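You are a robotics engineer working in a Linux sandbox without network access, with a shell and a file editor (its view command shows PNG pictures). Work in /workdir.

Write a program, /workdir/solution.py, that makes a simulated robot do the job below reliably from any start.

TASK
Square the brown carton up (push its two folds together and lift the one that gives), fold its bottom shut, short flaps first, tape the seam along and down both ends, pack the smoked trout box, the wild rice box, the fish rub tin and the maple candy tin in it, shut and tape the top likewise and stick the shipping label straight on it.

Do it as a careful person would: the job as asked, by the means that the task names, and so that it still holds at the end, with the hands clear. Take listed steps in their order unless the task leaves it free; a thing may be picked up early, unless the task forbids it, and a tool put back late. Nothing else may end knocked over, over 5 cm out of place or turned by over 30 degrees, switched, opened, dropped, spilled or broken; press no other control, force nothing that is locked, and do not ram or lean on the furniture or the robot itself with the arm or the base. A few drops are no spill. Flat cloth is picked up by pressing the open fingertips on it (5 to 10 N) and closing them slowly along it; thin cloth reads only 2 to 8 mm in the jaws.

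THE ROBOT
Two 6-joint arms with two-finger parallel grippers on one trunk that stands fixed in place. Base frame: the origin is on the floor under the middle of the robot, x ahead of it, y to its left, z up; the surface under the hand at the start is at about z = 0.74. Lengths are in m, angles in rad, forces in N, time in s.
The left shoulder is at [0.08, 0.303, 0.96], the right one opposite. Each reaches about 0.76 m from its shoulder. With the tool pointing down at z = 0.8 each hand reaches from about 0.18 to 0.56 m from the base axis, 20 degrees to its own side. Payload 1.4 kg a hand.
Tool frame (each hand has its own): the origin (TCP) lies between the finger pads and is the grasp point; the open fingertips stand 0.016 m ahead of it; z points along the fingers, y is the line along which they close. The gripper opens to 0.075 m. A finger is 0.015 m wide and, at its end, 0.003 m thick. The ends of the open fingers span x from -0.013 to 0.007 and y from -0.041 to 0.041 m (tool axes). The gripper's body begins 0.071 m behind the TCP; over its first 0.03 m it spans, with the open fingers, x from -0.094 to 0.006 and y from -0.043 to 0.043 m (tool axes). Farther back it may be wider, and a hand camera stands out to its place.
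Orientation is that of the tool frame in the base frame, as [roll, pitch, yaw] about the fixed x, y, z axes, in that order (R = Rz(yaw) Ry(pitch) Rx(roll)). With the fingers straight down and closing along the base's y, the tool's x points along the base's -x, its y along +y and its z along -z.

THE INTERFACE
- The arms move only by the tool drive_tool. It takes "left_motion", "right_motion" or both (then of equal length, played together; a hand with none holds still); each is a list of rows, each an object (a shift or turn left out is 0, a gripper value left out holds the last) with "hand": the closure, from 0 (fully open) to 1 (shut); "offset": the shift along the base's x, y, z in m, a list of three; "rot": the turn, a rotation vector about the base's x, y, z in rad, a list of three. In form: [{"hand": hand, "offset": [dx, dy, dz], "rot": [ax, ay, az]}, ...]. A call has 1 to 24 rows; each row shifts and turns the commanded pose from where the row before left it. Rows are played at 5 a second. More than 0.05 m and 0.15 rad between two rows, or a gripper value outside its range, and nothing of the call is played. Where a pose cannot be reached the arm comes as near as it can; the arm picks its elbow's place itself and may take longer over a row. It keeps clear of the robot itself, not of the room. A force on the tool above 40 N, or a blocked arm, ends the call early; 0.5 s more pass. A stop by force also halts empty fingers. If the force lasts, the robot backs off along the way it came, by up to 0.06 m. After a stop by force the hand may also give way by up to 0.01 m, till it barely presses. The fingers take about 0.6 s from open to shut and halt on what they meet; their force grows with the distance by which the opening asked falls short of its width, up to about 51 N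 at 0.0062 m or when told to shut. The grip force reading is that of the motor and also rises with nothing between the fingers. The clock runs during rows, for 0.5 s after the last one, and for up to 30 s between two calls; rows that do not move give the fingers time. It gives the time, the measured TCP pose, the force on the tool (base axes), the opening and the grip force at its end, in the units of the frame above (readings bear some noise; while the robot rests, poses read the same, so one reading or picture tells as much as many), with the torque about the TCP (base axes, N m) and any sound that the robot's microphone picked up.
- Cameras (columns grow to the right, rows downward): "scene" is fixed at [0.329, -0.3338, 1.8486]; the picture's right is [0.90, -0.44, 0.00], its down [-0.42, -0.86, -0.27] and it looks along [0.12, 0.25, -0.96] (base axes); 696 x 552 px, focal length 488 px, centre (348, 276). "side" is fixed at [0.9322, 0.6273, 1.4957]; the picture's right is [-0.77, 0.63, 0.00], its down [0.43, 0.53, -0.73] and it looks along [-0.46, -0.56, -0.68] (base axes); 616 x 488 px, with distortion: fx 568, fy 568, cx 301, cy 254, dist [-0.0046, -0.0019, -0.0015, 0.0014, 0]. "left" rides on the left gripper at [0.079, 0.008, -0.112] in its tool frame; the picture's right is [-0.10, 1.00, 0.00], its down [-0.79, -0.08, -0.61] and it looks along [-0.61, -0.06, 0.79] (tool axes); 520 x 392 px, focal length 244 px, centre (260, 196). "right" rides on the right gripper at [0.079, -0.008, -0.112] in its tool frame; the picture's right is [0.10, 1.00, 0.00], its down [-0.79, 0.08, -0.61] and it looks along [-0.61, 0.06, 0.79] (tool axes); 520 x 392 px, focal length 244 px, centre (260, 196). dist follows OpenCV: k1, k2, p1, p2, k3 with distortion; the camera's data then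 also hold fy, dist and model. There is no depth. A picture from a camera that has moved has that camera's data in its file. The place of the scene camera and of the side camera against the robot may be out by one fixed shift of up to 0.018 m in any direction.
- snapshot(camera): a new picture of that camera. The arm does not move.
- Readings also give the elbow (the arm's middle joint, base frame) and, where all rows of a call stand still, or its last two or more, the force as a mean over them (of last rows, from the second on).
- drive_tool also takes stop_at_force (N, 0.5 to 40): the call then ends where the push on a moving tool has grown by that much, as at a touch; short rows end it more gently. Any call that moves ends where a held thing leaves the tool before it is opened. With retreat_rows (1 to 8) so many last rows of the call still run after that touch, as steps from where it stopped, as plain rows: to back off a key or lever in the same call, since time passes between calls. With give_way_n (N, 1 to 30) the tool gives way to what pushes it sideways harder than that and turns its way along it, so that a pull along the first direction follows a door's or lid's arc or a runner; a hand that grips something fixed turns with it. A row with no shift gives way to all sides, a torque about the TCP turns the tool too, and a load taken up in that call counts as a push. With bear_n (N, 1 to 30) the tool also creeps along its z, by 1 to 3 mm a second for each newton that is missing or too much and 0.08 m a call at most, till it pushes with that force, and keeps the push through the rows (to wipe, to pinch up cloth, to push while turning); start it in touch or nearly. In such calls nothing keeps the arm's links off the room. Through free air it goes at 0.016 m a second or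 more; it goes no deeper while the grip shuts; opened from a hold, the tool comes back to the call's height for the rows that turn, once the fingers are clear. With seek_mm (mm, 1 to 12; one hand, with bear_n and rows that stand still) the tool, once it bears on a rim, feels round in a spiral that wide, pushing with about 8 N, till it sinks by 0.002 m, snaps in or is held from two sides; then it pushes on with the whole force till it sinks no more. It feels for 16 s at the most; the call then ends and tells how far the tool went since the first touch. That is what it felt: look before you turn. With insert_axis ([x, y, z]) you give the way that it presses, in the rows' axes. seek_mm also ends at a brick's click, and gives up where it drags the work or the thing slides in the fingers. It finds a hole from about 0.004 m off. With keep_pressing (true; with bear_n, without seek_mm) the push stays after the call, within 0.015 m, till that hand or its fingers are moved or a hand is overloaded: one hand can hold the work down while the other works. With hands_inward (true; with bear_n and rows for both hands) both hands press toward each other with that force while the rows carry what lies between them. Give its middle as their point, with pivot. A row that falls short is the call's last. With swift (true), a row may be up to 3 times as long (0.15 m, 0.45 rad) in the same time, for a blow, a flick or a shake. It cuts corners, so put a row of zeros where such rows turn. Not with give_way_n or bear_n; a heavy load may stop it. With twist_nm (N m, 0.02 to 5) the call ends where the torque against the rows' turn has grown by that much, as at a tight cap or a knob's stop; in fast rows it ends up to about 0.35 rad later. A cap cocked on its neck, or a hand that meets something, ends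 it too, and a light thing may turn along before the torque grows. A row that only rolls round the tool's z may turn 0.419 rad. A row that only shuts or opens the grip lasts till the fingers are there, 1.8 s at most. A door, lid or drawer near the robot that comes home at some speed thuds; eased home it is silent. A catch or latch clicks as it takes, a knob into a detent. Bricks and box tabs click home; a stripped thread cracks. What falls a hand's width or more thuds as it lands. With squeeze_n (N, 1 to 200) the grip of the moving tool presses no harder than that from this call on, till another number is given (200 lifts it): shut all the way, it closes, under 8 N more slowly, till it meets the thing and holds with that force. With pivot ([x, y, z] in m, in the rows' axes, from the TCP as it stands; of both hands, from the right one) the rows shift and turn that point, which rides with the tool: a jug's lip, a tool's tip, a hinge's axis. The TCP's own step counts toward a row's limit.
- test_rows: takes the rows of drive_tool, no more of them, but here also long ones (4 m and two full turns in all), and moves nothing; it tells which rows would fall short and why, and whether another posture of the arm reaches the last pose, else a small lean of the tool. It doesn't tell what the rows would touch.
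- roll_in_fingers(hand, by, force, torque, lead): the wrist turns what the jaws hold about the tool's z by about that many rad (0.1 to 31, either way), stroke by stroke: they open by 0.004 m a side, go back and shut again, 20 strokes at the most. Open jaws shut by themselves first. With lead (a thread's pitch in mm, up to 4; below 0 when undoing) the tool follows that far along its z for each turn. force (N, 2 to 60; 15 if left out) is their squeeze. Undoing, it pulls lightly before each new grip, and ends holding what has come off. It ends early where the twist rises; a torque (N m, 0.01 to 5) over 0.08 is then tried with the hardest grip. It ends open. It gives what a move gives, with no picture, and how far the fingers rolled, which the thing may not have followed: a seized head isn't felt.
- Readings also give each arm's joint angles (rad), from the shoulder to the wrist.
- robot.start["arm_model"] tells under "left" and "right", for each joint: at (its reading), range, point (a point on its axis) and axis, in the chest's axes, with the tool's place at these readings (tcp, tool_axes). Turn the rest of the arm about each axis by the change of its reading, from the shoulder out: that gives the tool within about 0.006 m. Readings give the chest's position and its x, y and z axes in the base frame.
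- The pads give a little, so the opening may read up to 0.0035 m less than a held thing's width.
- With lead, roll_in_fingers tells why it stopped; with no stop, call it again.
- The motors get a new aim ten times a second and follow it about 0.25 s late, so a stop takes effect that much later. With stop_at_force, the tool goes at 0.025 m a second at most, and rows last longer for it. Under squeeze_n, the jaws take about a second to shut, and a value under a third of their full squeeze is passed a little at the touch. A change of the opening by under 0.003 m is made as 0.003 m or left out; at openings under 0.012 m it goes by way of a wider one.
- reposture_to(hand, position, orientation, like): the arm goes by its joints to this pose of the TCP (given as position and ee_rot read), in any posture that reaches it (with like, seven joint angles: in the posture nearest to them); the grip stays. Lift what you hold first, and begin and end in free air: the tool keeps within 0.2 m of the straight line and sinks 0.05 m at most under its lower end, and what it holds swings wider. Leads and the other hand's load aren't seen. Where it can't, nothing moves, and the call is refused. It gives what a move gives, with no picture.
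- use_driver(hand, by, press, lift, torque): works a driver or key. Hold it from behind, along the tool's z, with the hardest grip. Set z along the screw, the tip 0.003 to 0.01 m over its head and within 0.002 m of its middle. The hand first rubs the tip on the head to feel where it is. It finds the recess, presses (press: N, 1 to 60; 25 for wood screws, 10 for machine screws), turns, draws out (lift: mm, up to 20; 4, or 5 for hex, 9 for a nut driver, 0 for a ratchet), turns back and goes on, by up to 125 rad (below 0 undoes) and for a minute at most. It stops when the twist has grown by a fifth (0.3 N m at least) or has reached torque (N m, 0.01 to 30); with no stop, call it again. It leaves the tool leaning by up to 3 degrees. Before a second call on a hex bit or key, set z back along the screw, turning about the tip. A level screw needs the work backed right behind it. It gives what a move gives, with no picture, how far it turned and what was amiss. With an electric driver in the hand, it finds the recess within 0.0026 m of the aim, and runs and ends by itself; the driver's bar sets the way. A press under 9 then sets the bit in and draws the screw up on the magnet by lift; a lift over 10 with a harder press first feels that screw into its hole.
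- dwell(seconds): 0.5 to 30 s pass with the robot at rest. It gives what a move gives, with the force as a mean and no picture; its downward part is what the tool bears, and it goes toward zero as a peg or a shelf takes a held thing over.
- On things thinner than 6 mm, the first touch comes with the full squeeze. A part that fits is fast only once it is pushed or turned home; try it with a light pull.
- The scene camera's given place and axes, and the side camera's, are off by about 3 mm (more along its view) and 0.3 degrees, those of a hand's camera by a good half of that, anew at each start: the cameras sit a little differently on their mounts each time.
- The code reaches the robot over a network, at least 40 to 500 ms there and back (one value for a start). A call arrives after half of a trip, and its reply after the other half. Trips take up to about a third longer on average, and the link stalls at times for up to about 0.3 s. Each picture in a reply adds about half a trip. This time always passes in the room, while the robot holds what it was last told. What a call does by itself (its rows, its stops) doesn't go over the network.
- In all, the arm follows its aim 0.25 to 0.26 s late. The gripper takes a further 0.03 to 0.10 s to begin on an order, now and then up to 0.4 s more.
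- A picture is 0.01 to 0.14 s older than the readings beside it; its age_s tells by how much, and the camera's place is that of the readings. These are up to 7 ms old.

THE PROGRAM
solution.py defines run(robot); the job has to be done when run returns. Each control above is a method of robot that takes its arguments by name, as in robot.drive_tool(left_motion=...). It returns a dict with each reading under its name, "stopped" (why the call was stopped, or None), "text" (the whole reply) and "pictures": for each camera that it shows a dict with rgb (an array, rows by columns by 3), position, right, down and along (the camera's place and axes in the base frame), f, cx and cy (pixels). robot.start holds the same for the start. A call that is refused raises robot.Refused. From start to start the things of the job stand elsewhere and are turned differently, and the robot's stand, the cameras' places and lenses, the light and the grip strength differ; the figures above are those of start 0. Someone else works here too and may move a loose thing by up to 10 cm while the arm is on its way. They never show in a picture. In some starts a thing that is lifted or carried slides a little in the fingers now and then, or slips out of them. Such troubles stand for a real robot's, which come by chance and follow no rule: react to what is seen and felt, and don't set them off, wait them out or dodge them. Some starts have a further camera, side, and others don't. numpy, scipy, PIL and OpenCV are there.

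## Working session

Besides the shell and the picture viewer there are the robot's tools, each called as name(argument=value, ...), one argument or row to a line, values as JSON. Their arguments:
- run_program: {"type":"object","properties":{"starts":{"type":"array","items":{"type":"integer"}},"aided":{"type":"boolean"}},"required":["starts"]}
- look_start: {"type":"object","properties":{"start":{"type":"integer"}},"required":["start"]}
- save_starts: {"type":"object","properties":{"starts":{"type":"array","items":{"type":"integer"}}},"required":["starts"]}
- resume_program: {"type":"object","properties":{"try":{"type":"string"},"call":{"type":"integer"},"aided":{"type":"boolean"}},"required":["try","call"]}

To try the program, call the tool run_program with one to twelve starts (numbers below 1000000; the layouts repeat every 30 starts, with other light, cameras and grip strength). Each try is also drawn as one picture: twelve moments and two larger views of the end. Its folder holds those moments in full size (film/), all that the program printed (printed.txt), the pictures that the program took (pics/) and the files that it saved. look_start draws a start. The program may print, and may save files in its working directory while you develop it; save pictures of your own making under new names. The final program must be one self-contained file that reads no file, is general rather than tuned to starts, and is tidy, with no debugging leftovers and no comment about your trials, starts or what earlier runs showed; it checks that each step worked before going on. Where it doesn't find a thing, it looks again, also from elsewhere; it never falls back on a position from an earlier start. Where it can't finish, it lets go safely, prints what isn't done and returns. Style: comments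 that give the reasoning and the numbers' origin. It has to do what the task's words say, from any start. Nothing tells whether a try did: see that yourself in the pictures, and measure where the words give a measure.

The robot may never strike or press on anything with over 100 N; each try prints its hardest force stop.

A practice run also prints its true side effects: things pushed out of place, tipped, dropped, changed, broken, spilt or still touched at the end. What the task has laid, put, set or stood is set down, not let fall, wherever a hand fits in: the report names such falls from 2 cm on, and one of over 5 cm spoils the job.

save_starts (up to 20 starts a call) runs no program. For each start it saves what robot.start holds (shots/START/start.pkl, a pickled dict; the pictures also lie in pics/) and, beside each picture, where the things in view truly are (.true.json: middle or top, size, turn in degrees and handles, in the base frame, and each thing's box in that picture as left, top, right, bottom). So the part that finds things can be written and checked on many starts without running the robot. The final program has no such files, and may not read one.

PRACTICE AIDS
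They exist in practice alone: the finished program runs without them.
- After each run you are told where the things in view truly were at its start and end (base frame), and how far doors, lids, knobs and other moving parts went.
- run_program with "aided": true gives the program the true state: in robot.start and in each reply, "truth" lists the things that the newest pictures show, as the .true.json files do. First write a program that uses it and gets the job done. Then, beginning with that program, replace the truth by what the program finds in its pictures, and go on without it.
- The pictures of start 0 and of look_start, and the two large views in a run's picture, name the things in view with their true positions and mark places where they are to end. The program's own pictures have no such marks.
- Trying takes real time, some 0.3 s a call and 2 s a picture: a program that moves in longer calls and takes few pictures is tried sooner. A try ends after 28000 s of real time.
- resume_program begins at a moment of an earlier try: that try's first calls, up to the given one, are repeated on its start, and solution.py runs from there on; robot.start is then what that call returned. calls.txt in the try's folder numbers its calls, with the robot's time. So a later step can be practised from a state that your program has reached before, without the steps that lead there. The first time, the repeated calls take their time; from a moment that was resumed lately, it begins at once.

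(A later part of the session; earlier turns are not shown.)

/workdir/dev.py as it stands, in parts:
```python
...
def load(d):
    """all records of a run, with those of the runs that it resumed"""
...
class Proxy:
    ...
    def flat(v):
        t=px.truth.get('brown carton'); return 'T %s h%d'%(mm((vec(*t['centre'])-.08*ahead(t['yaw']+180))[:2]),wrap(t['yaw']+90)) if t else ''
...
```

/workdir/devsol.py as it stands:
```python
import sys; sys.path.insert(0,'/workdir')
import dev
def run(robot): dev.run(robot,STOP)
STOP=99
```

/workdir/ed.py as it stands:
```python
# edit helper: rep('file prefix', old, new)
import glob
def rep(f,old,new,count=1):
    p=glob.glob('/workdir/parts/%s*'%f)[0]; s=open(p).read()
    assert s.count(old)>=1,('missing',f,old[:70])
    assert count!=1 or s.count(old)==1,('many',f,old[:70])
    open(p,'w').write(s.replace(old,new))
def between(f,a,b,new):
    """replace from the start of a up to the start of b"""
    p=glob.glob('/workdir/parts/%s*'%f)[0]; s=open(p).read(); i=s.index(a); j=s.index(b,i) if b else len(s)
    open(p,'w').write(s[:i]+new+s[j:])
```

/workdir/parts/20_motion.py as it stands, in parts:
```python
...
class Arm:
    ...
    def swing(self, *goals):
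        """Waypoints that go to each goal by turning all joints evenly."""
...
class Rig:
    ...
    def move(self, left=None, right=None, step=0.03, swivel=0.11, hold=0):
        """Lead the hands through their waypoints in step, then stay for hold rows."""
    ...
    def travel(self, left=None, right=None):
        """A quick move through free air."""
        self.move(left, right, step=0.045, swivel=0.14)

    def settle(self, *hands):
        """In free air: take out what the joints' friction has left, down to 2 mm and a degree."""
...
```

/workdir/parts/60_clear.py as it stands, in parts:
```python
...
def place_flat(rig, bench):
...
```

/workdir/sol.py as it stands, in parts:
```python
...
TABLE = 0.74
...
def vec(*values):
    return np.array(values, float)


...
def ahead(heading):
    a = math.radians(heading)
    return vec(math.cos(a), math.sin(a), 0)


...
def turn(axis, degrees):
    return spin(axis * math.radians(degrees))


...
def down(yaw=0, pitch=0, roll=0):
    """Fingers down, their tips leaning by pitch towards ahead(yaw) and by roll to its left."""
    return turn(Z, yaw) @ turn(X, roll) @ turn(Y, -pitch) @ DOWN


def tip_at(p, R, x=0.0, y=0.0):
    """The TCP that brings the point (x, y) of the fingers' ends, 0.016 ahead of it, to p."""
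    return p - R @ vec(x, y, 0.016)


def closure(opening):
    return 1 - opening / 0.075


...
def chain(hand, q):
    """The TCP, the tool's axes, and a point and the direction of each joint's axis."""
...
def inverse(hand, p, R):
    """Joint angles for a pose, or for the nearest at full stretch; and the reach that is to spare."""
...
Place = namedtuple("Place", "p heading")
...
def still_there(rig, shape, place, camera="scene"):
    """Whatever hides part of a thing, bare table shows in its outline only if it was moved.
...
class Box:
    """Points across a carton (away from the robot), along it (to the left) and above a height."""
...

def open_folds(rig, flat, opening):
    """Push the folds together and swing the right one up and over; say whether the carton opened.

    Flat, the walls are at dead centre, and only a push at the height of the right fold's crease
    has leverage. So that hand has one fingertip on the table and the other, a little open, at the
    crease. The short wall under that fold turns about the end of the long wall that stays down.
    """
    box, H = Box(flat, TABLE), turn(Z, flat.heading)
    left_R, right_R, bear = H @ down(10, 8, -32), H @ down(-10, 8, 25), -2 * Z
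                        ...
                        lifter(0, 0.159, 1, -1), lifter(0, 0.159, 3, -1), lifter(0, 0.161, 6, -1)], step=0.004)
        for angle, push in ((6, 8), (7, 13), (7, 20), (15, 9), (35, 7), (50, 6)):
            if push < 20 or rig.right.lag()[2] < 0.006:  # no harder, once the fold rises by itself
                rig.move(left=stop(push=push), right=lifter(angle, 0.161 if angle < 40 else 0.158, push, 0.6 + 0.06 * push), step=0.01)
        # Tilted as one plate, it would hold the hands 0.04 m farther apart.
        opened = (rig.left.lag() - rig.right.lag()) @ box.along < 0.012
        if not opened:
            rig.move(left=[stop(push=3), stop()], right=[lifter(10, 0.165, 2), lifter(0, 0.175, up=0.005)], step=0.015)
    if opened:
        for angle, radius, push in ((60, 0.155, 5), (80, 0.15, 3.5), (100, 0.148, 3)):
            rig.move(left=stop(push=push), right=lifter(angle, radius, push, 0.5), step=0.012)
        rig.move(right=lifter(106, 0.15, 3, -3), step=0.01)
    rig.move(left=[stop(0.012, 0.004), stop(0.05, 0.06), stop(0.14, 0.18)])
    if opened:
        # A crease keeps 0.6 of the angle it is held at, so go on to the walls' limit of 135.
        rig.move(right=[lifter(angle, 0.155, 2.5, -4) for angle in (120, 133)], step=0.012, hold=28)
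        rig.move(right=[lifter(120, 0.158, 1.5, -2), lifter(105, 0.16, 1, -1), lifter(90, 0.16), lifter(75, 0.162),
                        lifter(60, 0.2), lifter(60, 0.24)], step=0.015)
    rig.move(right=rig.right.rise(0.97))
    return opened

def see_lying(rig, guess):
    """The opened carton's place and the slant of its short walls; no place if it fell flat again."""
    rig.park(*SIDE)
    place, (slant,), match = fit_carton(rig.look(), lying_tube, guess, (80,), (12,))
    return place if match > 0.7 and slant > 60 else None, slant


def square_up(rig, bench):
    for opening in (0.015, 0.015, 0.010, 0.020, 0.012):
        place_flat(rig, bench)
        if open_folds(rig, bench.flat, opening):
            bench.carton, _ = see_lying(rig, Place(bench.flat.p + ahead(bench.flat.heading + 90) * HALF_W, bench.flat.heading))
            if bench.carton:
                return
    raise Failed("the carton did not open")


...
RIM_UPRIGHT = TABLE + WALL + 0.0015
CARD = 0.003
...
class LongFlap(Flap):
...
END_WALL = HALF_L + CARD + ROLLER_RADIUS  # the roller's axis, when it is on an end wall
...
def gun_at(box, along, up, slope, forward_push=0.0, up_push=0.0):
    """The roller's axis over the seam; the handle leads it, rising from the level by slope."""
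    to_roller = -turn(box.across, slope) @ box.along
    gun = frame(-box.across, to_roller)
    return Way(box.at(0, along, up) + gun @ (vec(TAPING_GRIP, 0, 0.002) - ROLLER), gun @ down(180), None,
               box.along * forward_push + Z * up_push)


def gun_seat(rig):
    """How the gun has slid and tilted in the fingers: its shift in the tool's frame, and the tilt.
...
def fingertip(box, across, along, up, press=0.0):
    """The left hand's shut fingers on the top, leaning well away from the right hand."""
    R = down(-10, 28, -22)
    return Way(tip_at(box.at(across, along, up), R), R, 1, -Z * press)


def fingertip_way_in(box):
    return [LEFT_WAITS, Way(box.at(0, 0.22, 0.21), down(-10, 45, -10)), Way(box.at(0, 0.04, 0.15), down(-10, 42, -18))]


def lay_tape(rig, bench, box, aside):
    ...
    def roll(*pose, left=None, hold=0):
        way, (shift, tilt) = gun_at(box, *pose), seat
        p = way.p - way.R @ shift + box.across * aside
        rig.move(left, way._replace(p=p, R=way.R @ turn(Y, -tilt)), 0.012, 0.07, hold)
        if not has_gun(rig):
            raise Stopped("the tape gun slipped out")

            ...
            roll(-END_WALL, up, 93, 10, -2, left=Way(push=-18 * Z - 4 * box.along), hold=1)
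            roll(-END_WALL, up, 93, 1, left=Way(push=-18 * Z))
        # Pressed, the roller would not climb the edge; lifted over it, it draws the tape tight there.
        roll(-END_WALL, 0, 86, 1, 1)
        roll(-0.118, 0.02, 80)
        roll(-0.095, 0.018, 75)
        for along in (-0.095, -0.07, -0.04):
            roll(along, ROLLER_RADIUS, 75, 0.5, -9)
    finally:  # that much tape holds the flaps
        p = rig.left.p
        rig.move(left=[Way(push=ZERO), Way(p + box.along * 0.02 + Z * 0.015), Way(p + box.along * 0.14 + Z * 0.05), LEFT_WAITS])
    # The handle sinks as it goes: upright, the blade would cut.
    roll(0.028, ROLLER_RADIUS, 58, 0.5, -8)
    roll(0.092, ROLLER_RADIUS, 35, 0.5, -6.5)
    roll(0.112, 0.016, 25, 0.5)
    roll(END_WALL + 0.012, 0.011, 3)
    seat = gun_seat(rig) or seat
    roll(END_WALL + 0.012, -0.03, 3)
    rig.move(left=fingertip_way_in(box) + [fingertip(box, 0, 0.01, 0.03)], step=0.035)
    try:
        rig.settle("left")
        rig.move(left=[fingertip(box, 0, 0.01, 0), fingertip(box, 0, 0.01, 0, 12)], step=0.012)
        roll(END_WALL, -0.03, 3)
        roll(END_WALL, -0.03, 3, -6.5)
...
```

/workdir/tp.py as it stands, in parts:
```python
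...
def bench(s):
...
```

```bash
cd /workdir && cat notes.py; ./py notes.py 096 "leant|hardest press" 4 | cut -c1-200; ./py notes.py 095 "leant" 4 | cut -c1-200
```

```text
# notes.py RUN: unusual lines in the replies
import dev,sys,glob,re,collections
for d in sorted(glob.glob('/workdir/runs/%s_start%s'%(sys.argv[1].split('_')[0].zfill(3),(sys.argv[1]+'_*').split('_')[1]))):
    rec=dev.load(d); where={}
    for l in open(d+'/log.txt'):
        m=re.match(r'(\d+) \d+s (\S+)',l)
        if m: where.setdefault(int(m.group(1)),m.group(2))
    o=[]
    for n in sorted(rec):
        for l in rec[n][2].get('text','').splitlines():
            if n and not re.match(r'(time|left_|right_|chest|taken|.*joints allow|.*heard|truth)',l):
                k=min([m for m in where if m>=n],default=0)
                o.append('%d %s: %s'%(n,where.get(k,''),l[:110]))
    o=[x for x in o if re.search(sys.argv[2] if sys.argv[2:] else '.',x)]
    print(d.split('/')[-1],len(o)); print('\n'.join('   '+x for x in o[:int(sys.argv[3]) if sys.argv[3:] else 12]))
096_start11 0

096_start12 0

096_start13 0

096_start17 61
   610 lay_tape:1848: the right forearm leant on something, up to 32 N
   610 lay_tape:1848: hardest press of base, trunk or arm so far: 32 N
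   611 lay_tape:1849: the right forearm leant on something, up to 31 N
   611 lay_tape:1849: hardest press of base, trunk or arm so far: 32 N
096_start18 0

096_start20 0

096_start21 0

096_start24 0

096_start3 61
   531 lay_tape:1848: the right forearm leant on something, up to 37 N
   531 lay_tape:1848: hardest press of base, trunk or arm so far: 35 N
   532 lay_tape:1851: the right forearm leant on something, up to 18 N
   532 lay_tape:1851: hardest press of base, trunk or arm so far: 35 N
096_start7 0

096_start8 0

096_start9 0

095_start1 0

095_start10 0

095_start11 0

095_start12 0

095_start13 0

095_start15 0

095_start21 0

095_start3 0

095_start4 0

095_start6 0

095_start7 0

095_start9 0
```

```bash
cd /workdir && cat > t13.py <<'E'
import dev,glob,sys,numpy as np
for d in sorted(glob.glob('runs/%s_start*'%sys.argv[1])):
    rec=dev.load(d); out=[]
    for h in('right','left'):
        best=sorted(((r[2][h+'_elbow'][2],n,r[2][h+'_elbow'],r[2][h+'_joint angles'][1],r[2][h+'_position']) for n,r in rec.items() if h+'_elbow' in r[2]))[:1]
        out+=['%s n%d e%s q2 %.2f p%s'%(h[0],b[1],np.round(b[2],3),b[3],np.round(b[4],3)) for b in best]
    print(d[5:],' | '.join(out))
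E
./py t13.py 096; ./py t13.py 095
```

```text
096_start11 r n589 e[ 0.162 -0.036  0.94 ] q2 1.65 p[0.438 0.206 0.836] | l n121 e[0.332 0.258 1.027] q2 1.31 p[0.664 0.204 0.782]
096_start12 r n113 e[ 0.252 -0.24   1.152] q2 0.75 p[ 0.422 -0.14   0.763] | l n85 e[0.331 0.281 1.039] q2 1.26 p[0.61  0.254 0.775]
096_start13 r n523 e[ 0.154 -0.033  0.94 ] q2 1.65 p[0.421 0.209 0.84 ] | l n81 e[0.32  0.285 1.069] q2 1.15 p[0.534 0.275 0.783]
096_start17 r n611 e[ 0.163 -0.041  0.908] q2 1.77 p[0.443 0.201 0.852] | l n95 e[0.328 0.247 1.033] q2 1.29 p[0.616 0.191 0.777]
096_start18 r n140 e[ 0.306 -0.31   1.096] q2 1.03 p[ 0.494 -0.291  0.762] | l n114 e[0.307 0.237 1.081] q2 1.10 p[0.531 0.173 0.783]
096_start20 r n100 e[ 0.326 -0.274  1.052] q2 1.22 p[ 0.546 -0.237  0.763] | l n73 e[0.255 0.398 1.134] q2 0.85 p[0.402 0.488 0.763]
096_start21 r n556 e[ 0.161 -0.039  0.911] q2 1.76 p[0.441 0.209 0.834] | l n83 e[0.333 0.328 1.029] q2 1.31 p[0.673 0.36  0.778]
096_start24 r n535 e[ 0.164 -0.036  0.944] q2 1.63 p[0.44  0.196 0.826] | l n91 e[0.324 0.237 1.04 ] q2 1.26 p[0.62  0.174 0.782]
096_start3 r n531 e[ 0.16  -0.038  0.917] q2 1.74 p[0.435 0.202 0.836] | l n80 e[0.325 0.328 1.054] q2 1.21 p[0.589 0.36  0.782]
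096_start7 r n583 e[ 0.161 -0.038  0.918] q2 1.73 p[0.44  0.212 0.839] | l n105 e[0.326 0.344 1.047] q2 1.24 p[0.613 0.391 0.783]
096_start8 r n565 e[ 0.164 -0.036  0.96 ] q2 1.57 p[0.44  0.199 0.83 ] | l n96 e[0.322 0.219 1.03 ] q2 1.30 p[0.536 0.136 0.776]
096_start9 r n550 e[ 0.161 -0.036  0.935] q2 1.67 p[0.437 0.204 0.836] | l n86 e[0.334 0.301 1.03 ] q2 1.30 p[0.68  0.39  0.775]
095_start1 r n574 e[ 0.159 -0.034  0.96 ] q2 1.57 p[0.431 0.205 0.843] | l n123 e[0.306 0.199 1.056] q2 1.20 p[0.547 0.069 0.768]
095_start10 r n530 e[ 0.152 -0.032  0.949] q2 1.61 p[0.417 0.213 0.838] | l n96 e[0.326 0.301 1.056] q2 1.20 p[0.634 0.304 0.776]
095_start11 r n31 e[ 0.181 -0.224  1.194] q2 0.48 p[ 0.421 -0.     1.004] | l n11 e[0.181 0.224 1.194] q2 0.48 p[0.422 0.    1.004]
095_start12 r n103 e[ 0.252 -0.25   1.154] q2 0.74 p[ 0.424 -0.154  0.762] | l n86 e[0.33  0.281 1.042] q2 1.25 p[0.605 0.253 0.774]
095_start13 r n703 e[ 0.155 -0.033  0.971] q2 1.53 p[0.419 0.197 0.841] | l n88 e[0.32  0.283 1.068] q2 1.15 p[0.535 0.27  0.78 ]
095_start15 r n483 e[ 0.249 -0.509  0.995] q2 1.44 p[ 0.444 -0.69   0.774] | l n378 e[0.331 0.309 1.04 ] q2 1.26 p[0.575 0.35  0.782]
095_start21 r n49 e[ 0.258 -0.264  1.152] q2 0.76 p[ 0.476 -0.23   0.771] | l n82 e[0.333 0.327 1.031] q2 1.30 p[0.671 0.358 0.776]
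095_start3 r n102 e[ 0.26  -0.247  1.146] q2 0.79 p[ 0.428 -0.169  0.759] | l n83 e[0.326 0.328 1.052] q2 1.22 p[0.586 0.36  0.777]
095_start4 r n546 e[ 0.158 -0.034  0.941] q2 1.64 p[0.431 0.208 0.836] | l n91 e[0.333 0.308 1.036] q2 1.28 p[0.672 0.319 0.786]
095_start6 r n535 e[ 0.168 -0.038  0.936] q2 1.66 p[0.45  0.201 0.82 ] | l n405 e[0.306 0.37  1.078] q2 1.11 p[0.527 0.444 0.782]
095_start7 r n292 e[ 0.16  -0.038  1.002] q2 1.41 p[0.436 0.207 0.918] | l n101 e[0.326 0.345 1.045] q2 1.24 p[0.614 0.394 0.782]
095_start9 r n54 e[ 0.243 -0.278  1.166] q2 0.67 p[ 0.46  -0.256  0.773] | l n11 e[0.182 0.223 1.193] q2 0.49 p[ 0.421 -0.     1.004]
```

```bash
cd /workdir && for d in runs/096_start{3,7,8,9,11,13,17,21,24} runs/095_start{1,4,6,10}; do echo "$(basename $d) $(grep -E 'fit_carton' $d/log.txt | awk -v d=$d '{print}' | tail -3 | cut -d' ' -f1,5-12 | tr '\n' '|')"; done; sed -n 95,269p parts/75_flaps*
```

```text
096_start3 545 (445,-108 h4.2 () 0.942) T |554 (445,-108 h4.6 () 0.943) T |582 (446,-108 h4.2 () 0.744) T |
096_start7 601 (450,-107 h4.2 () 0.941) T |610 (450,-107 h4.2 () 0.94) T |642 (450,-107 h4.2 () 0.731) T |
096_start8 582 (444,-108 h3.3 () 0.951) T |591 (444,-108 h3.3 () 0.95) T |621 (444,-109 h3.3 () 0.735) T |
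096_start9 568 (450,-108 h2.9 () 0.942) T |577 (450,-108 h2.9 () 0.942) T |610 (450,-108 h2.8 () 0.736) T |
096_start11 607 (444,-106 h2.6 () 0.941) T |616 (444,-106 h2.6 () 0.942) T |647 (444,-106 h2.6 () 0.733) T |
096_start13 617 (448,-105 h3.3 () 0.943) T |626 (448,-105 h3.3 () 0.943) T |654 (448,-105 h3.3 () 0.738) T |
096_start17 627 (449,-111 h2.6 () 0.95) T |636 (449,-111 h2.6 () 0.949) T |666 (449,-111 h2.8 () 0.734) T |
096_start21 572 (450,-110 h3.9 () 0.935) T |581 (450,-110 h3.9 () 0.936) T |611 (450,-110 h3.9 () 0.704) T |
096_start24 552 (446,-111 h2.2 () 0.955) T |561 (446,-111 h2.2 () 0.955) T |592 (446,-111 h2.2 () 0.73) T |
095_start1 592 (451,-108 h3.3 () 0.939) T |601 (451,-108 h3.3 () 0.938) T |630 (451,-108 h3.3 () 0.722) T |
095_start4 561 (449,-110 h3.5 () 0.954) T |570 (449,-110 h3.5 () 0.954) T |601 (449,-110 h3.3 () 0.718) T |
095_start6 551 (450,-108 h4.2 () 0.933) T |560 (450,-108 h4.2 () 0.933) T |592 (450,-108 h4.2 () 0.74) T |
095_start10 546 (448,-106 h3.5 () 0.96) T |555 (448,-106 h3.5 () 0.959) T |583 (448,-107 h3.5 () 0.722) T |


# Angle, the hand's lean, the pad's distance from the hinge, and the force that the crease needs.
SHORT_FOLD = ((0, 5, 0.062, 0), (15, 10, 0.062, 1.5), (30, 14, 0.062, 2.5), (45, 18, 0.062, 3), (60, 20, 0.062, 3),
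              (75, 20, 0.062, 3), (90, 20, 0.06, 3), (105, 18, 0.058, 3.5), (120, 12, 0.056, 4))


def fold_short_flaps(rig, box):
    """From the pinch of both. Ends with the left hand holding its flap down, astride the near one.

    A long flap jams on a short one that stands up at all, and a flap springs back to 0.6 of the
    angle it was held at. There is one hand to hold a short flap down, so the other flap is folded
    to 155 degrees, by squeezing it against its wall, and then stays under the rim.
    """
    left, right = Flap(box, "left", "left", 30), Flap(box, "right", "right", 20)

    def back_off(arm, flap, up):
        return [flap.push(100, 15, 0.056), flap.push(80, 15, 0.056), arm.raised(*flap.push(70, 10, 0.058, up=up)[:3])]

    rig.move(left=left.pinch(1, angle=-6), right=right.push(*SHORT_FOLD[0]))
    rig.move(right=[right.push(*row) for row in SHORT_FOLD], step=0.012, hold=8)
    rig.move(right=back_off(rig.right, right, 0.03) + [right.astride(0.045, 0.075, 0.014)], step=0.02)
    rig.settle("right")
    rig.move(right=right.astride(-0.0415, 0.075, 0.014, 3), step=0.015)
    rig.move(right=[right.astride(-0.0415, opening, outside, 2) for opening, outside
                    in ((0.06, 0.011), (0.045, 0.008), (0.033, 0.005), (0.0235, 0.003))], step=0.005)

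    R = down(box.heading - 90, 55)

    def hold(up, outside, press=0.0, back=0.0):
        p = box.at(-HALF_W - 0.004 - outside + 0.035 / 2, 0.068 + back, up)
        return Way(tip_at(p, R, 0.002), R, closure(0.035), -Z * press)

    rig.move(left=left.push(*SHORT_FOLD[0]))
    rig.move(left=[left.push(*row) for row in (*SHORT_FOLD, (130, 8, 0.056, 4.5))], step=0.012, hold=15)
    rig.move(left=back_off(rig.left, left, 0.07) + [hold(0.1, 0.012, back=0.06)], step=0.025)
    rig.settle("left")
    rig.move(left=[hold(0.045, 0.012), hold(0.02, 0.008), hold(-0.006, 0.004, 4), hold(-0.006, 0, 4)], step=0.012)
    rig.move(right=[right.astride(-0.04, 0.045, 0.008), right.astride(-0.035, 0.07, 0.014), right.astride(0.03, 0.07, 0.014),
                    rig.right.raised(*right.astride(0.1, 0.07, 0.014)[:3])], step=0.02)


def see_while_held(rig, bench, rim, near, far):
    """The carton slides a little under each fold. The left arm hides up to half of it."""
    rig.park("right")
    bench.carton, _ = see_open(rig, bench.carton, rim, (near, far, 95, 95), least=0.25)
    return Box(bench.carton, rim)


class LongFlap(Flap):
    """A long crease yields at 0.42 N m, from 35 degrees on. Pressed flat, it rests at 54."""

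    REST = 54
    ANGLES = (0, 8, 15, 25, 40, 60, 75, 90)

    def __init__(self, box, name):
        if name == "far":
            super().__init__(box, name, "right", 50)
            self.hand, self.opening = "right", 0.05
            self.leans, self.forces = (-30, -28, -26, -23, -18, -9, -4, 0), (0, 3.5, 5, 6.3, 7.3, 7.3, 7.3, 9)
        else:  # it needs more at first, while it rubs over the left short flap
            super().__init__(box, name, "left", 45, 0.04)
            self.hand, self.opening = "left", 0.06
            self.leans, self.forces = (5, 8, 10, 14, 22, 25, 25, 25), (0, 4, 7, 9, 9, 8, 8, 10)

    def pad(self, angle, force=0.0, up=0.0):
        return self.push(angle, np.interp(angle, self.ANGLES, self.leans), 0.062, force, up, self.opening)

    def press_over(self, rig, rest, with_counter):
        """Push it flat from the angle at which it rests, and return the angle at which it then rests.

        The push keeps 15 degrees ahead of the flap. With a fixed plan the soft arm would run the
        finger off the edge where the crease is weak, and down to the hinge where it is strong.
        """
        arm, angle, radius, extra, reached = rig.arms[self.hand], rest - 7, 0.062, 0.0, 0.0
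        for _ in range(13):
            goal = max(angle + 15, 8) if angle < 65 else 90
            force = np.interp(goal - max(rest, 0), self.ANGLES, self.forces) * 0.062 / np.clip(radius, 0.05, 0.07)
            rig.move(**with_counter(self.pad(goal, force + extra)), step=0.012)
            angle, radius = self.under(arm)
            if radius > FLAP + 0.002 or angle > min(goal + 40, 100):  # the finger is off the flap
                break
            if goal == 90 and angle > 68:
                rig.move(**{self.hand: Way()}, hold=10)  # a crease takes 2 s to keep its angle
                for way in (self.pad(70, 4), self.pad(50), self.pad(50, up=0.03)):
                    rig.move(**with_counter(way), step=0.015)
                return self.REST
            # Push harder while it lags, and stop that at once when it runs ahead.
            reached, extra = angle, extra if angle < goal + 8 else min(extra, 0)
            extra = np.clip(extra + np.clip((goal - angle) / 8, -1, 1), -1.5, 3.5)
        rig.move(**with_counter(Way(arm.pose()[0], push=ZERO)))
        return max(rest, 0.5 * reached)


def fold_far_flap(rig, box, rest):
    """The right hand pushes it down while the left one keeps the carton from sliding.

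    The push aims a little towards the other hand's hold, so that the pair of forces does not
    turn the carton.
    """
    far = LongFlap(box, "far")

    def with_counter(way):
        push = way.push - box.along * 0.3 * (way.push @ box.across)
        return {"left": Way(push=-4 * Z - 0.8 * at_height(push, 0)), "right": way._replace(push=push)}

    rig.travel(right=rig.right.swing(far.pad(rest - 21, up=0.06)))
    rig.settle("right")
    rig.move(right=[far.pad(rest - 21), far.pad(rest - 4)], step=0.02)
    rest = far.press_over(rig, rest, with_counter)
    rig.move(right=Way(at_height(rig.right.p, box.origin[2] + 0.135)), step=0.02)
    return rest


def fold_near_flap(rig, box, rest):
    """The left hand pushes it down, against the right hand's fingers behind the far wall."""
    near, hook_R = LongFlap(box, "near"), turn(box.along, -22) @ down(box.heading + 90, 45)

    def hook(across, up, push=ZERO):
        return Way(tip_at(box.at(across, -0.02, up), hook_R), hook_R, 1, push)

    def with_counter(way):
        level_part = way.push @ box.across
        aside, counter = -box.along * 0.3 * level_part, 0.85 * level_part + 0.5
        return {"left": way._replace(push=way.push + aside),
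                "right": hook(0.1, -0.015, -counter * (box.across + 0.7 * Z) - 0.3 * aside)}

    rig.travel(right=rig.right.swing(hook(0.08, 0.11)))
    rig.move(right=[hook(0.115, 0.03), hook(0.115, -0.015), hook(0.1, -0.015)], step=0.02)
    if rig.left.p[2] > box.origin[2] + FLAP:  # no longer astride the flap
        rig.move(left=[near.pad(rest - 20, up=0.07), near.pad(rest - 20)], step=0.02)
    rig.move(left=near.pad(rest - 6), step=0.015)
    rest = near.press_over(rig, rest, with_counter)
    rig.move(left=Way(at_height(rig.left.p, box.origin[2] + 0.135)), right=[hook(0.115, 0), hook(0.09, 0.1)], step=0.02)
    return rest


def hold_seam(rig, bench, rim):
    """Press both long flaps flat with the left hand, keep them so, and return the shut top.

    They rest at 54 degrees, 0.03 m apart, and a fingertip goes on each. One that misses its flap
    drops between them, which shows as the hand being off the seam.
    """
    def press(up, force=0.0):
        R = down(box.heading - 90, 40)
        return Way(tip_at(box.at(aside, 0.065, up), R, 0.002), R, closure(0.058), -Z * force)

    for aside in (0.004, 0.009, -0.002):  # the pressing arm falls short by 4 mm
        box = see_while_held(rig, bench, rim, LongFlap.REST, LongFlap.REST)
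        rig.move(left=[press(0.11), press(0.075)])
        rig.settle("left")
        rig.move(left=[press(0.04), press(0.025, 8), press(0.012, 14), press(CARD, 18)], step=0.01, hold=3)
        bench.carton = see_shut(rig, bench.carton, rim + CARD)
        top = Box(bench.carton, rim + CARD)
        if rig.left.lag()[2] < 0.013 and abs((rig.left.pose()[0] - top.origin) @ top.across) < 0.015:
            return top
        rig.move(left=[press(0.025, 8), press(0.05), press(0.135)], step=0.015)
    raise Failed("the long flaps did not lie flat")


def fold_shut(rig, bench, rim):
    carry_by_flaps(rig, bench, rim, SHUT_AT)
    fold_short_flaps(rig, Box(bench.carton, rim))
    near, far = 0, -4
    for _ in range(5):
        box = see_while_held(rig, bench, rim, near, far)
        if far != LongFlap.REST:
            far = fold_far_flap(rig, box, far)
        else:
            near = fold_near_flap(rig, box, near)
        if near == LongFlap.REST:
            return
    raise Failed("a long flap could not be folded")
```

```bash
cd /workdir && ./mk && cat > t14.py <<'E'
from sol import *
for c,h in (((.449,-.108),3.3),((.453,-.100),2),((.455,-.095),0)):
  box=Box(Place(vec(*c,TABLE),h),RIM_UPRIGHT+CARD)
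  for slope in (3,7,10,13):
    o=[]
    for along,up in ((END_WALL+.012,-.03),(END_WALL,-.064),(END_WALL+.008,-.062),(END_WALL+.023,-.062),(END_WALL+.113,-.062)):
        s=slope if along<END_WALL+.0125 and along!=END_WALL+.008 else 30 if along==END_WALL+.008 else 55
        w=gun_at(box,along,up,s); p=w.p+box.across*.007
        q,sp=inverse('right',p,w.R); o.append('spare %3d elb %.3f j5 %.2f'%(sp*1e3,chain('right',q)[2][2][2],q[4]))
    print(c,h,slope,' | '.join(o))
E
./py t14.py
```

```text
(0.449, -0.108) 3.3 3 spare  15 elb 0.975 j5 -1.15 | spare  18 elb 0.961 j5 -1.14 | spare  68 elb 1.072 j5 -1.11 | spare 123 elb 1.143 j5 -1.06 | spare  43 elb 1.081 j5 -1.13
(0.449, -0.108) 3.3 7 spare  21 elb 0.994 j5 -1.15 | spare  25 elb 0.981 j5 -1.14 | spare  68 elb 1.072 j5 -1.11 | spare 123 elb 1.143 j5 -1.06 | spare  43 elb 1.081 j5 -1.13
(0.449, -0.108) 3.3 10 spare  26 elb 1.007 j5 -1.14 | spare  31 elb 0.995 j5 -1.14 | spare  68 elb 1.072 j5 -1.11 | spare 123 elb 1.143 j5 -1.06 | spare  43 elb 1.081 j5 -1.13
(0.449, -0.108) 3.3 13 spare  32 elb 1.020 j5 -1.14 | spare  37 elb 1.008 j5 -1.13 | spare  68 elb 1.072 j5 -1.11 | spare 123 elb 1.143 j5 -1.06 | spare  43 elb 1.081 j5 -1.13
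(0.453, -0.1) 2 3 spare   0 elb 0.935 j5 -1.16 | spare   3 elb 0.928 j5 -1.15 | spare  53 elb 1.059 j5 -1.13 | spare 108 elb 1.134 j5 -1.07 | spare  28 elb 1.062 j5 -1.15
(0.453, -0.1) 2 7 spare   6 elb 0.964 j5 -1.16 | spare  10 elb 0.955 j5 -1.15 | spare  53 elb 1.059 j5 -1.13 | spare 108 elb 1.134 j5 -1.07 | spare  28 elb 1.062 j5 -1.15
(0.453, -0.1) 2 10 spare  11 elb 0.981 j5 -1.16 | spare  16 elb 0.972 j5 -1.15 | spare  53 elb 1.059 j5 -1.13 | spare 108 elb 1.134 j5 -1.07 | spare  28 elb 1.062 j5 -1.15
(0.453, -0.1) 2 13 spare  16 elb 0.997 j5 -1.15 | spare  22 elb 0.988 j5 -1.14 | spare  53 elb 1.059 j5 -1.13 | spare 108 elb 1.134 j5 -1.07 | spare  28 elb 1.062 j5 -1.15
(0.455, -0.095) 0 3 spare -14 elb 0.934 j5 -1.18 | spare -11 elb 0.916 j5 -1.17 | spare  38 elb 1.042 j5 -1.15 | spare  94 elb 1.125 j5 -1.10 | spare  13 elb 1.037 j5 -1.17
(0.455, -0.095) 0 7 spare  -8 elb 0.941 j5 -1.18 | spare  -4 elb 0.923 j5 -1.17 | spare  38 elb 1.042 j5 -1.15 | spare  94 elb 1.125 j5 -1.10 | spare  13 elb 1.037 j5 -1.17
(0.455, -0.095) 0 10 spare  -3 elb 0.947 j5 -1.18 | spare   1 elb 0.935 j5 -1.17 | spare  38 elb 1.042 j5 -1.15 | spare  94 elb 1.125 j5 -1.10 | spare  13 elb 1.037 j5 -1.17
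(0.455, -0.095) 0 13 spare   1 elb 0.959 j5 -1.17 | spare   7 elb 0.959 j5 -1.16 | spare  38 elb 1.042 j5 -1.15 | spare  94 elb 1.125 j5 -1.10 | spare  13 elb 1.037 j5 -1.17
```

```bash
cd /workdir && for d in runs/096_start* runs/095_start*; do echo "$(basename $d) $(grep -E 'folds:13(75|63) .*L\[' $d/log.txt | grep -v ':1363 .*xx' | sed 's/.*L\[\([^ ]*\) .*/\1/' | tr '\n' ' ')"; done
```

```text
096_start11 1,3,1 0,4,1 0,4,1 0,3,0 0,2,1 0,2,1 0,2,1 
096_start12 1,1,0 0,4,0 0,4,0 0,3,-1 -1,3,0 -1,2,1 0,2,1 
096_start13 0,2,1 0,3,1 0,3,1 0,1,0 0,1,1 0,0,2 0,1,2 
096_start17 1,0,3 2,1,1 2,2,1 2,2,1 2,1,1 2,1,2 2,1,2 
096_start18 
096_start20 -1,3,-1 1,1,5 1,1,5 -19,-58,20 -17,-41,9 -15,-38,9 -15,-37,9 
096_start21 -2,0,-4 -1,2,1 -1,2,1 -1,1,0 -1,0,1 -1,0,1 -1,0,1 
096_start24 0,1,-1 0,1,0 0,1,0 0,1,-1 -1,1,0 -1,1,0 -1,1,0 
096_start3 2,4,-1 -1,4,0 -1,4,-1 -1,3,-1 -1,2,-1 -1,1,0 -1,2,0 
096_start7 -1,0,0 0,-2,0 0,-2,0 1,-3,-1 0,-2,0 0,-2,-1 -1,-2,-1 
096_start8 0,-2,0 1,2,1 1,1,0 1,1,-1 1,1,0 2,1,1 1,1,1 
096_start9 0,1,0 2,1,1 2,2,0 2,1,0 2,0,1 1,0,1 1,0,1 
095_start1 -1,3,0 0,2,0 -1,2,-1 -1,1,0 -1,1,0 -1,1,1 
095_start10 -2,1,1 -2,0,0 -2,0,-1 -2,-1,0 -2,-1,0 -2,-1,0 
095_start11 
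095_start12 0,2,1 0,2,0 0,1,-1 -1,1,0 -1,0,1 0,0,1 
095_start13 0,3,2 0,3,1 0,0,1 -1,0,1 -1,0,2 -1,-1,1 
095_start15 -1,2,1 -1,1,0 -1,0,0 0,-1,0 0,-1,1 0,-1,1 
095_start21 
095_start3 -2,4,0 -2,4,0 -2,3,-1 -2,1,0 -2,1,0 -2,1,0 
095_start4 1,1,1 1,1,0 1,0,0 0,0,1 0,0,1 0,0,1 
095_start6 -1,1,0 -1,0,0 -1,0,-1 -1,-1,1 -1,-1,1 -1,0,1 
095_start7 1,1,0 1,0,-1 1,0,-2 1,0,0 1,0,0 1,0,0 
095_start9 
```

```bash
cd /workdir && cat > /tmp/e.py <<'E'
import sys; sys.path.insert(0,'/workdir')
from ed import *
f='70_erect'
between(f,'def open_folds','    if opened:\n        for angle, radius','''def open_folds(rig, flat, opening, slack):
    """Push the folds together and swing the right one up and over; say whether the carton opened.

    Flat, the walls are at dead centre, and only a push at the height of the right fold's crease
    has leverage. So that hand has one fingertip on the table and the other, a little open, at the
    crease. The short wall under that fold turns about the end of the long wall that stays down.
    The left hand is a mere stop. It lands with some slack, so as not to come down on the card.
    """
    box, H = Box(flat._replace(p=flat.p + ahead(flat.heading + 90) * slack), TABLE), turn(Z, flat.heading)
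    left_R, right_R, bear = H @ down(10, 8, -32), H @ down(-10, 8, 25), -2 * Z
    crease = (opening + 0.006) * math.sin(math.radians(25))

    def stop(back=0.0, up=0.0, push=0.0):
        return Way(tip_at(box.at(0, FLAT_HALF[1] + 0.003 + back, up), left_R, 0.002), left_R, 1,
                   ZERO if up else bear - box.along * push)

    def lifter(angle, radius, push=0.0, lift=0.0, up=0.0):
        p = box.at(0, HALF_W - HALF_L, crease + up) - turn(box.across, -angle) @ box.along * radius
        return Way(tip_at(p, right_R, 0.002, opening / 2 + 0.003), right_R, closure(opening), box.along * push + Z * lift)

    def stop_holds():
        return rig.left.lag() @ box.along > -0.015

    rig.travel(left=rig.left.swing(stop(0.014, 0.14)), right=rig.right.swing(lifter(0, 0.175 + slack, up=0.14)))
    rig.move(left=stop(0.008, 0.018), right=lifter(0, 0.172 + slack, up=0.018))
    rig.settle(*SIDE)
    opened = False
    if still_there(rig, FLAT_SHAPE, flat):
        # A leaning fingertip judders when it slides on the table. So both close in above it, and
        # the right one brings the carton up to the left one.
        rig.move(left=[stop(0.003, 0.004), stop(0.001, 0.001), stop(0.001), stop(0.001), stop(0.001, push=1), stop(push=6)],
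                 right=[lifter(0, 0.167 + slack, up=0.004), lifter(0, 0.163 + slack, up=0.001), lifter(0, 0.161, 0, -1),
                        lifter(0, 0.159, 1, -1), lifter(0, 0.159, 3, -1), lifter(0, 0.161, 6, -1)], step=0.004)
        for angle, push in ((6, 8), (7, 13), (7, 20), (15, 9), (35, 7), (50, 6)):
            if stop_holds() and (push < 20 or rig.right.lag()[2] < 0.006):  # no harder, once the fold rises
                rig.move(left=stop(push=push), right=lifter(angle, 0.161 if angle < 40 else 0.158, push, 0.6 + 0.06 * push), step=0.01)
        # Tilted as one plate, it would hold the hands 0.04 m farther apart.
        opened = stop_holds() and (rig.left.lag() - rig.right.lag()) @ box.along < 0.012
        if not opened:
            rig.move(left=[stop(push=3), stop(up=0.015 * (not stop_holds()))],
                     right=[lifter(10, 0.165, 2), lifter(0, 0.175, up=0.005)], step=0.015)
''')
rep(f,'''    rig.move(left=[stop(0.012, 0.004), stop(0.05, 0.06), stop(0.14, 0.18)])''','''    rig.move(left=[stop(0.012, 0.004 if opened else 0.02), stop(0.05, 0.06), stop(0.14, 0.18)])''')
rep(f,'''match > 0.7 and slant > 60 else''','''match > 0.78 and 60 < slant < 102 else''')
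rep(f,'''    for opening in (0.015, 0.015, 0.010, 0.020, 0.012):
        place_flat(rig, bench)
        if open_folds(rig, bench.flat, opening):''','''    for opening, slack in ((0.015, 0.003), (0.015, 0.007), (0.010, 0.005), (0.020, 0.003), (0.012, 0.008)):
        place_flat(rig, bench)
        if open_folds(rig, bench.flat, opening, slack):''')
f='80_tape'
between(f,'    roll(END_WALL + 0.012, 0.011, 3)','    finally:\n        rig.move(left=[fingertip(box, 0, 0.01, 0)]','''    # Any lower, and the arm would be at full stretch, with its elbow down on the trunk.
    roll(END_WALL + 0.012, 0.011, 12)
    seat = gun_seat(rig) or seat
    roll(END_WALL + 0.012, -0.03, 12)
    rig.move(left=fingertip_way_in(box) + [fingertip(box, 0, 0.01, 0.03)], step=0.035)
    try:
        rig.settle("left")
        rig.move(left=[fingertip(box, 0, 0.01, 0), fingertip(box, 0, 0.01, 0, 12)], step=0.012)
        roll(END_WALL, -0.03, 12)
        roll(END_WALL, -0.03, 12, -6.5)
        roll(END_WALL, -0.064, 12, -6.5, -1)
        roll(END_WALL + 0.003, -0.064, 12)
''')
E
./py /tmp/e.py && ./mk && cp devsol.py solution.py && cat parts/90_run* parts/88_label* parts/85_pack*
```

```text
# ---------------------------------------------------------------- the job

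STEPS = (("lay the tape gun ready", lay_gun_ready), ("make room", clear_table),
         ("square the carton up", square_up), ("stand it bottom up", stand_up),
         ("fold its bottom shut", shut_bottom), ("tape its bottom", tape_bottom),
         ("turn it upright", turn_over), ("pack the goods", pack),
         ("fold its top shut", shut_top), ("tape its top", tape_top),
         ("stick the label on", stick_label), ("put the tape gun back", put_gun_back))


def withdraw(rig):
    """Set down what a hand still carries where it was taken, and bring both hands clear."""
    for hand, arm in rig.arms.items():
        try:
            if arm.origin:
                rig.move(**{hand: arm.rise(1.05)})
                set_down(rig, hand, *arm.origin, 0.075)
            else:
                let_go(rig, hand, max(arm.opening, 0.03))
                rig.move(**{hand: arm.rise(1.05)})
            rig.park(hand)
        except Failed as trouble:
            print(f"The {hand} hand could not be brought clear: {trouble}.")


def run(robot):
    rig, done = Rig(robot), 0
    try:
        bench = survey(rig)
        for _, step in STEPS:
            step(rig, bench)
            done += 1
        rig.park(*SIDE)
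        print("The carton is packed, taped and labelled.")
    except Exception as trouble:  # whatever it was, the hands are not left holding things
        print(f"Stopped because {trouble}. Not done: {'; '.join(name for name, _ in STEPS[done:])}.")
        withdraw(rig)
# ---------------------------------------------------------------- the label

def label_tool(p, heading, dip):
    """Fingertips at p, one over the other, pointing along the heading; the camera is to their left."""
    R = frame(turn(ahead(heading + 90), dip) @ ahead(heading), ahead(heading + 90))
    return Way(tip_at(p, R), R)


def take_label(rig, bench):
    """Pinch the end that stands 24 mm out of the feeder, as flatly as the arm can, and draw it off."""
    arm = rig.right
    for _ in range(3):
        rig.park("right")
        label = find(rig, "shipping label", spot_label, "right", [bench.label.p])
        along = ahead(label.heading)
        end = at_height(label.p, LABEL_HEIGHT) - along * 0.038
        dip = max(range(40, 71, 5), key=lambda dip: min(0.1, arm.margin(*label_tool(end, label.heading, dip)[:2])))
        p, R = label_tool(end, label.heading, dip)[:2]
        ready = p - R[:, 2] * 0.06
        rig.travel(right=arm.swing(arm.raised(ready + Z * 0.08, R, closure(0.04))) + [arm.raised(ready, R)])
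        rig.settle("right")
        seen = spot_label(rig.look("right"))
        if not seen or norm(seen.p - label.p) < 0.012:
            rig.move(right=Way(p, R), step=0.012)
            rig.settle("right")
            # Its glue side sticks to the lower finger, so the hand rises as that finger comes in.
            rig.move(right=[Way(p + Z * up, R, grip) for up, grip in ((0.004, 0.7), (0.008, 0.85), (0.012, 1))], hold=3)
            rig.move(right=[arm.raised(p - along * back + Z * up, R) for back, up in ((0.02, 0.025), (0.03, 0.06), (0.03, 0.14))], step=0.012)
            return
        rig.move(right=arm.rise(0.98))
    raise Failed("the shipping label could not be taken")


def paper_on(view, top):
    """The pixels over the carton's top that are pale, and not the colour of card or tape."""
    colours = Colours(view)
    window, mask = outline(view, top)
    over = np.zeros(colours.tan.shape, bool)
    over[window] = mask > 0.5
    return over & ~colours.tan & (colours.light > 0)


def is_labelled(view, bare, place, top):
    """The paper that is new since the top was bare has the label's size, and lies in line with the seam."""
    lid = put(shut(top), place)
    shape = [block(0.057, 0.038, top - TABLE, top - TABLE)]
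    paper = cv2.morphologyEx(paper_on(view, lid).astype(np.uint8), cv2.MORPH_CLOSE, np.ones((7, 7), np.uint8)) > 0
    label = fit_shape(view, np.where(paper, ~bare, -1), shape, lambda _: place.p - ahead(place.heading) * 0.03, range(0, 180, 15))
    return share(view, paper, put(shape, label)) > 0.8 and abs(wrap(label.heading - place.heading - 90, 180)) < 10


def stick_label(rig, bench):
    """On the near flap, along the seam, as the leaflet shows it."""
    top, across = RIM_UPRIGHT + CARD, -0.034

    def see():
        bench.carton = see_shut(rig, bench.carton, top)
        return Box(bench.carton, top), put(shut(top), bench.carton)

    def held(along, up, dip=25):
        return label_tool(box.at(across, along, up), box.heading + 90, dip)

    rig.park(*SIDE)
    box, lid = see()
    bare = paper_on(rig.look(), lid)  # glare on the tape
    for _ in range(3):
        take_label(rig, bench)
        rig.travel(right=rig.right.swing(held(-0.1, 0.13, 35), held(-0.035, 0.09)))
        if not still_there(rig, shut(top), bench.carton):
            box, lid = see()
            rig.move(right=held(-0.035, 0.09))
        # It is too thin to be felt in the jaws. Hanging from them, it hides a tenth of the top.
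        view = rig.look()
        if share(view, paper_on(view, lid) & ~bare, lid) > 0.03:
            break
    else:
        raise Failed("the shipping label did not come off its feeder")
    rig.settle("right")
    # Its free end lands first. The lower finger's rib keeps the held end 15 mm up.
    rig.move(right=[held(-0.03, 0.06), held(-0.035, 0.045), held(-0.04, 0.03), held(-0.043, 0.015)], step=0.008)
    rig.move(left=rig.left.swing(LEFT_WAITS) + fingertip_way_in(box) + [fingertip(box, across, 0.028, 0.03)], step=0.035)
    rig.settle("left")
    rig.move(left=[fingertip(box, across, 0.028, 0), fingertip(box, across, 0.028, 0, 8)], step=0.012)
    rig.move(right=Way(grip=closure(0.011)))
    rig.move(right=[held(-0.055, 0.014), held(-0.085, 0.016), held(-0.115, 0.03)], step=0.008)
    rig.travel(right=rig.right.rise(0.98))
    rig.park("right")
    for along in (0.003, -0.022, -0.045, 0.05):
        rig.move(left=[Way(push=ZERO), Way(rig.left.p + Z * 0.015), fingertip(box, across, along, 0.015),
                       fingertip(box, across, along, 0), fingertip(box, across, along, 0, 6)], step=0.015, hold=2)
    rig.move(left=[Way(push=ZERO)] + fingertip_way_in(box)[::-1], step=0.035)
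    rig.park("left")
    if not is_labelled(rig.look(), bare, bench.carton, top):
        raise Failed("the shipping label is not straight on the carton")


def put_gun_back(rig, bench):
    """The carton now stands near where the gun lay, so it is first pushed to the left."""
    top = RIM_UPRIGHT + CARD
    rig.park(*SIDE)
    box = Box(see_shut(rig, bench.carton, top), TABLE + 0.05)
    R = down(box.heading + 90, 30)
    way = max(solid[:, 1].max() for solid in put(GUN_PLAN, bench.gun_home)) + 0.05 + HALF_L - box.origin[1]

    def pusher(along, up=0.0):
        return Way(tip_at(box.at(0, -HALF_L - 0.012 + along, up), R), R, 0)

    if way > 0:
        rig.travel(right=rig.right.swing(pusher(-0.03, 0.16)) + [pusher(-0.03)])
        rig.move(right=pusher(way + 0.02), step=0.012)
        rig.move(right=[pusher(way - 0.02), rig.right.raised(*pusher(way - 0.04, 0.16)[:2])])
    move_gun(rig, bench, bench.gun_home)


# ---------------------------------------------------------------- turning over and packing

def turn_over(rig, bench):
    """Clamp the end walls between the hands, lift, and roll the left wrist by half a turn.

    The left hand's two fingertips drive the carton; the right's shut tips are its other bearing.
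    """
    def clamp(place, height, roll, push=0.0, gap=0.0):
        box = Box(place, height)
        axis = turn(box.across, 3) @ box.along
        left_R = turn(axis, roll) @ frame(-axis, -Z)
        right_R = level(place.heading + 82, 22, 80)
        half = HALF_L + CARD + gap
        return {"left": Way(tip_at(box.origin + axis * half, left_R), left_R, closure(0.045), -axis * push),
                "right": Way(tip_at(box.origin - axis * half, right_R, 0.002), right_R, 1, axis * push)}

    # The lower fingertip is just on the wall. Lifted to `high`, the flaps swing clear of the table.
    held, high = RIM_UPSIDE_DOWN - WALL + 0.034, 0.905
    for _ in range(3):
        rig.park(*SIDE)
        start = see_shut(rig, bench.carton, RIM_UPSIDE_DOWN + CARD)
        above = clamp(start, held + 0.1, -90, gap=0.04)
        rig.travel(**{hand: arm.swing(arm.raised(*above[hand][:3])) for hand, arm in rig.arms.items()})
        rig.move(**clamp(start, held, -90, gap=0.025))
        rig.settle(*SIDE)
        if still_there(rig, shut(RIM_UPSIDE_DOWN), start):
            break
        rig.move(**{hand: arm.rise(0.98) for hand, arm in rig.arms.items()})
    else:
        raise Failed("the carton does not stay put")
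    rig.move(**together(clamp(start, held, -90), clamp(start, held, -90, 8)), step=0.01)
    rig.move(**clamp(start, high, -90, 8), step=0.015)
    for f in (0.25, 0.5, 0.75, 1):
        place = Place(start.p + (TURNED_AT.p - start.p) * f, start.heading + (TURNED_AT.heading - start.heading) * f)
        rig.move(**clamp(place, high, -90 + 180 * f, 8), swivel=0.1)
    low = TABLE + RIM_UPSIDE_DOWN + CARD - held
    rig.move(**clamp(TURNED_AT, low + 0.015, 90, 8), step=0.015)
    rig.move(**clamp(TURNED_AT, low - 0.008, 90, 8), step=0.008)
    rig.move(**together(clamp(TURNED_AT, low - 0.004, 90), clamp(TURNED_AT, low, 90, gap=0.03)), step=0.012)
    rig.move(**{hand: arm.rise(1.0) for hand, arm in rig.arms.items()})
    bench.carton = TURNED_AT


# Across, along, the TCP's height, the tool's yaw against the carton, and its roll. The right short
# flap will be folded deep inside, so that end stays empty. The boxes lie across the middle, rice on
# trout, and the tins stand at the left end, where the hand leans away from the long walls.
PLACES_INSIDE = {TROUT: (-0.042, 0, 0.804, 0, 0), RICE: (-0.04, 0, 0.816, 0, 0),
                 FISH_RUB: (-0.035, 0.066, 0.802, -90, -10), MAPLE: (0.035, 0.066, 0.802, -90, 10)}


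def put_inside(rig, bench, good):
    """Say whether the good was still in the hand to be put in."""
    arm = rig.left
    across, along, height, yaw, roll = PLACES_INSIDE[good]
    for _ in range(3):
        box = Box(bench.carton, RIM_UPRIGHT)
        p, R = at_height(box.at(across, along), height), down(box.heading + yaw, 0, roll)
        # Carried level, as it was taken, so that its far end clears the flaps.
        over = arm.raised(at_height(p, 0.98), down(box.heading + yaw, PACKING_HOLDS[good][0], roll))
        rig.move(left=[arm.rise(0.98), over], step=0.04, swivel=0.14)
        if still_there(rig, standing(RIM_UPRIGHT, (0,) * 4), bench.carton):
            break
        rig.park("left")
        bench.carton, _ = see_open(rig, bench.carton, RIM_UPRIGHT)
    else:
        raise Failed("the carton does not stay put")
    rig.settle("left")
    if not has_good(rig, good):
        let_go(rig, "left", 0.075)
        return False
    rig.move(left=[arm.raised(at_height(p, 0.92), R), arm.raised(at_height(p, 0.87), R)], step=0.02)
    rig.settle("left")
    rig.move(left=[Way(p + Z * 0.02, R), Way(p, R)], step=0.012)
    let_go(rig, "left", good.width + 0.013)
    rig.move(left=[arm.raised(at_height(p, 0.88), R), over])
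    return True


def is_packed(rig, bench, good, released):
    """A good that was let go in the carton may be hidden there; one that slipped has to be seen in it."""
    rig.park("left")
    seen = spot_good(rig.look(), good, bench.gun)
    return footprint(put(shut(TABLE), bench.carton))[tuple(cells(seen.p))] if seen else released


def pack(rig, bench):
    carry_by_flaps(rig, bench, RIM_UPRIGHT, PACK_AT)
    rig.move(left=Way(grip=0.5), right=Way(grip=0.5))
    rig.move(**{hand: arm.rise(1.0) for hand, arm in rig.arms.items()})
    rig.park(*SIDE)
    for good in GOODS:
        for _ in range(4):
            set_goods_aside(rig, bench, GRID[..., 1] - GOODS_FROM_Y + 0.05)
            bench.carton, _ = see_open(rig, bench.carton, RIM_UPRIGHT)
            hold = best_hold(rig.left, bench, good, bench.goods[good], True)
            released = take_good(rig, bench, good, hold) and put_inside(rig, bench, good)
            if is_packed(rig, bench, good, released):
                del bench.goods[good]
                break
        else:
            raise Failed(f"the {good.name} could not be packed")
```

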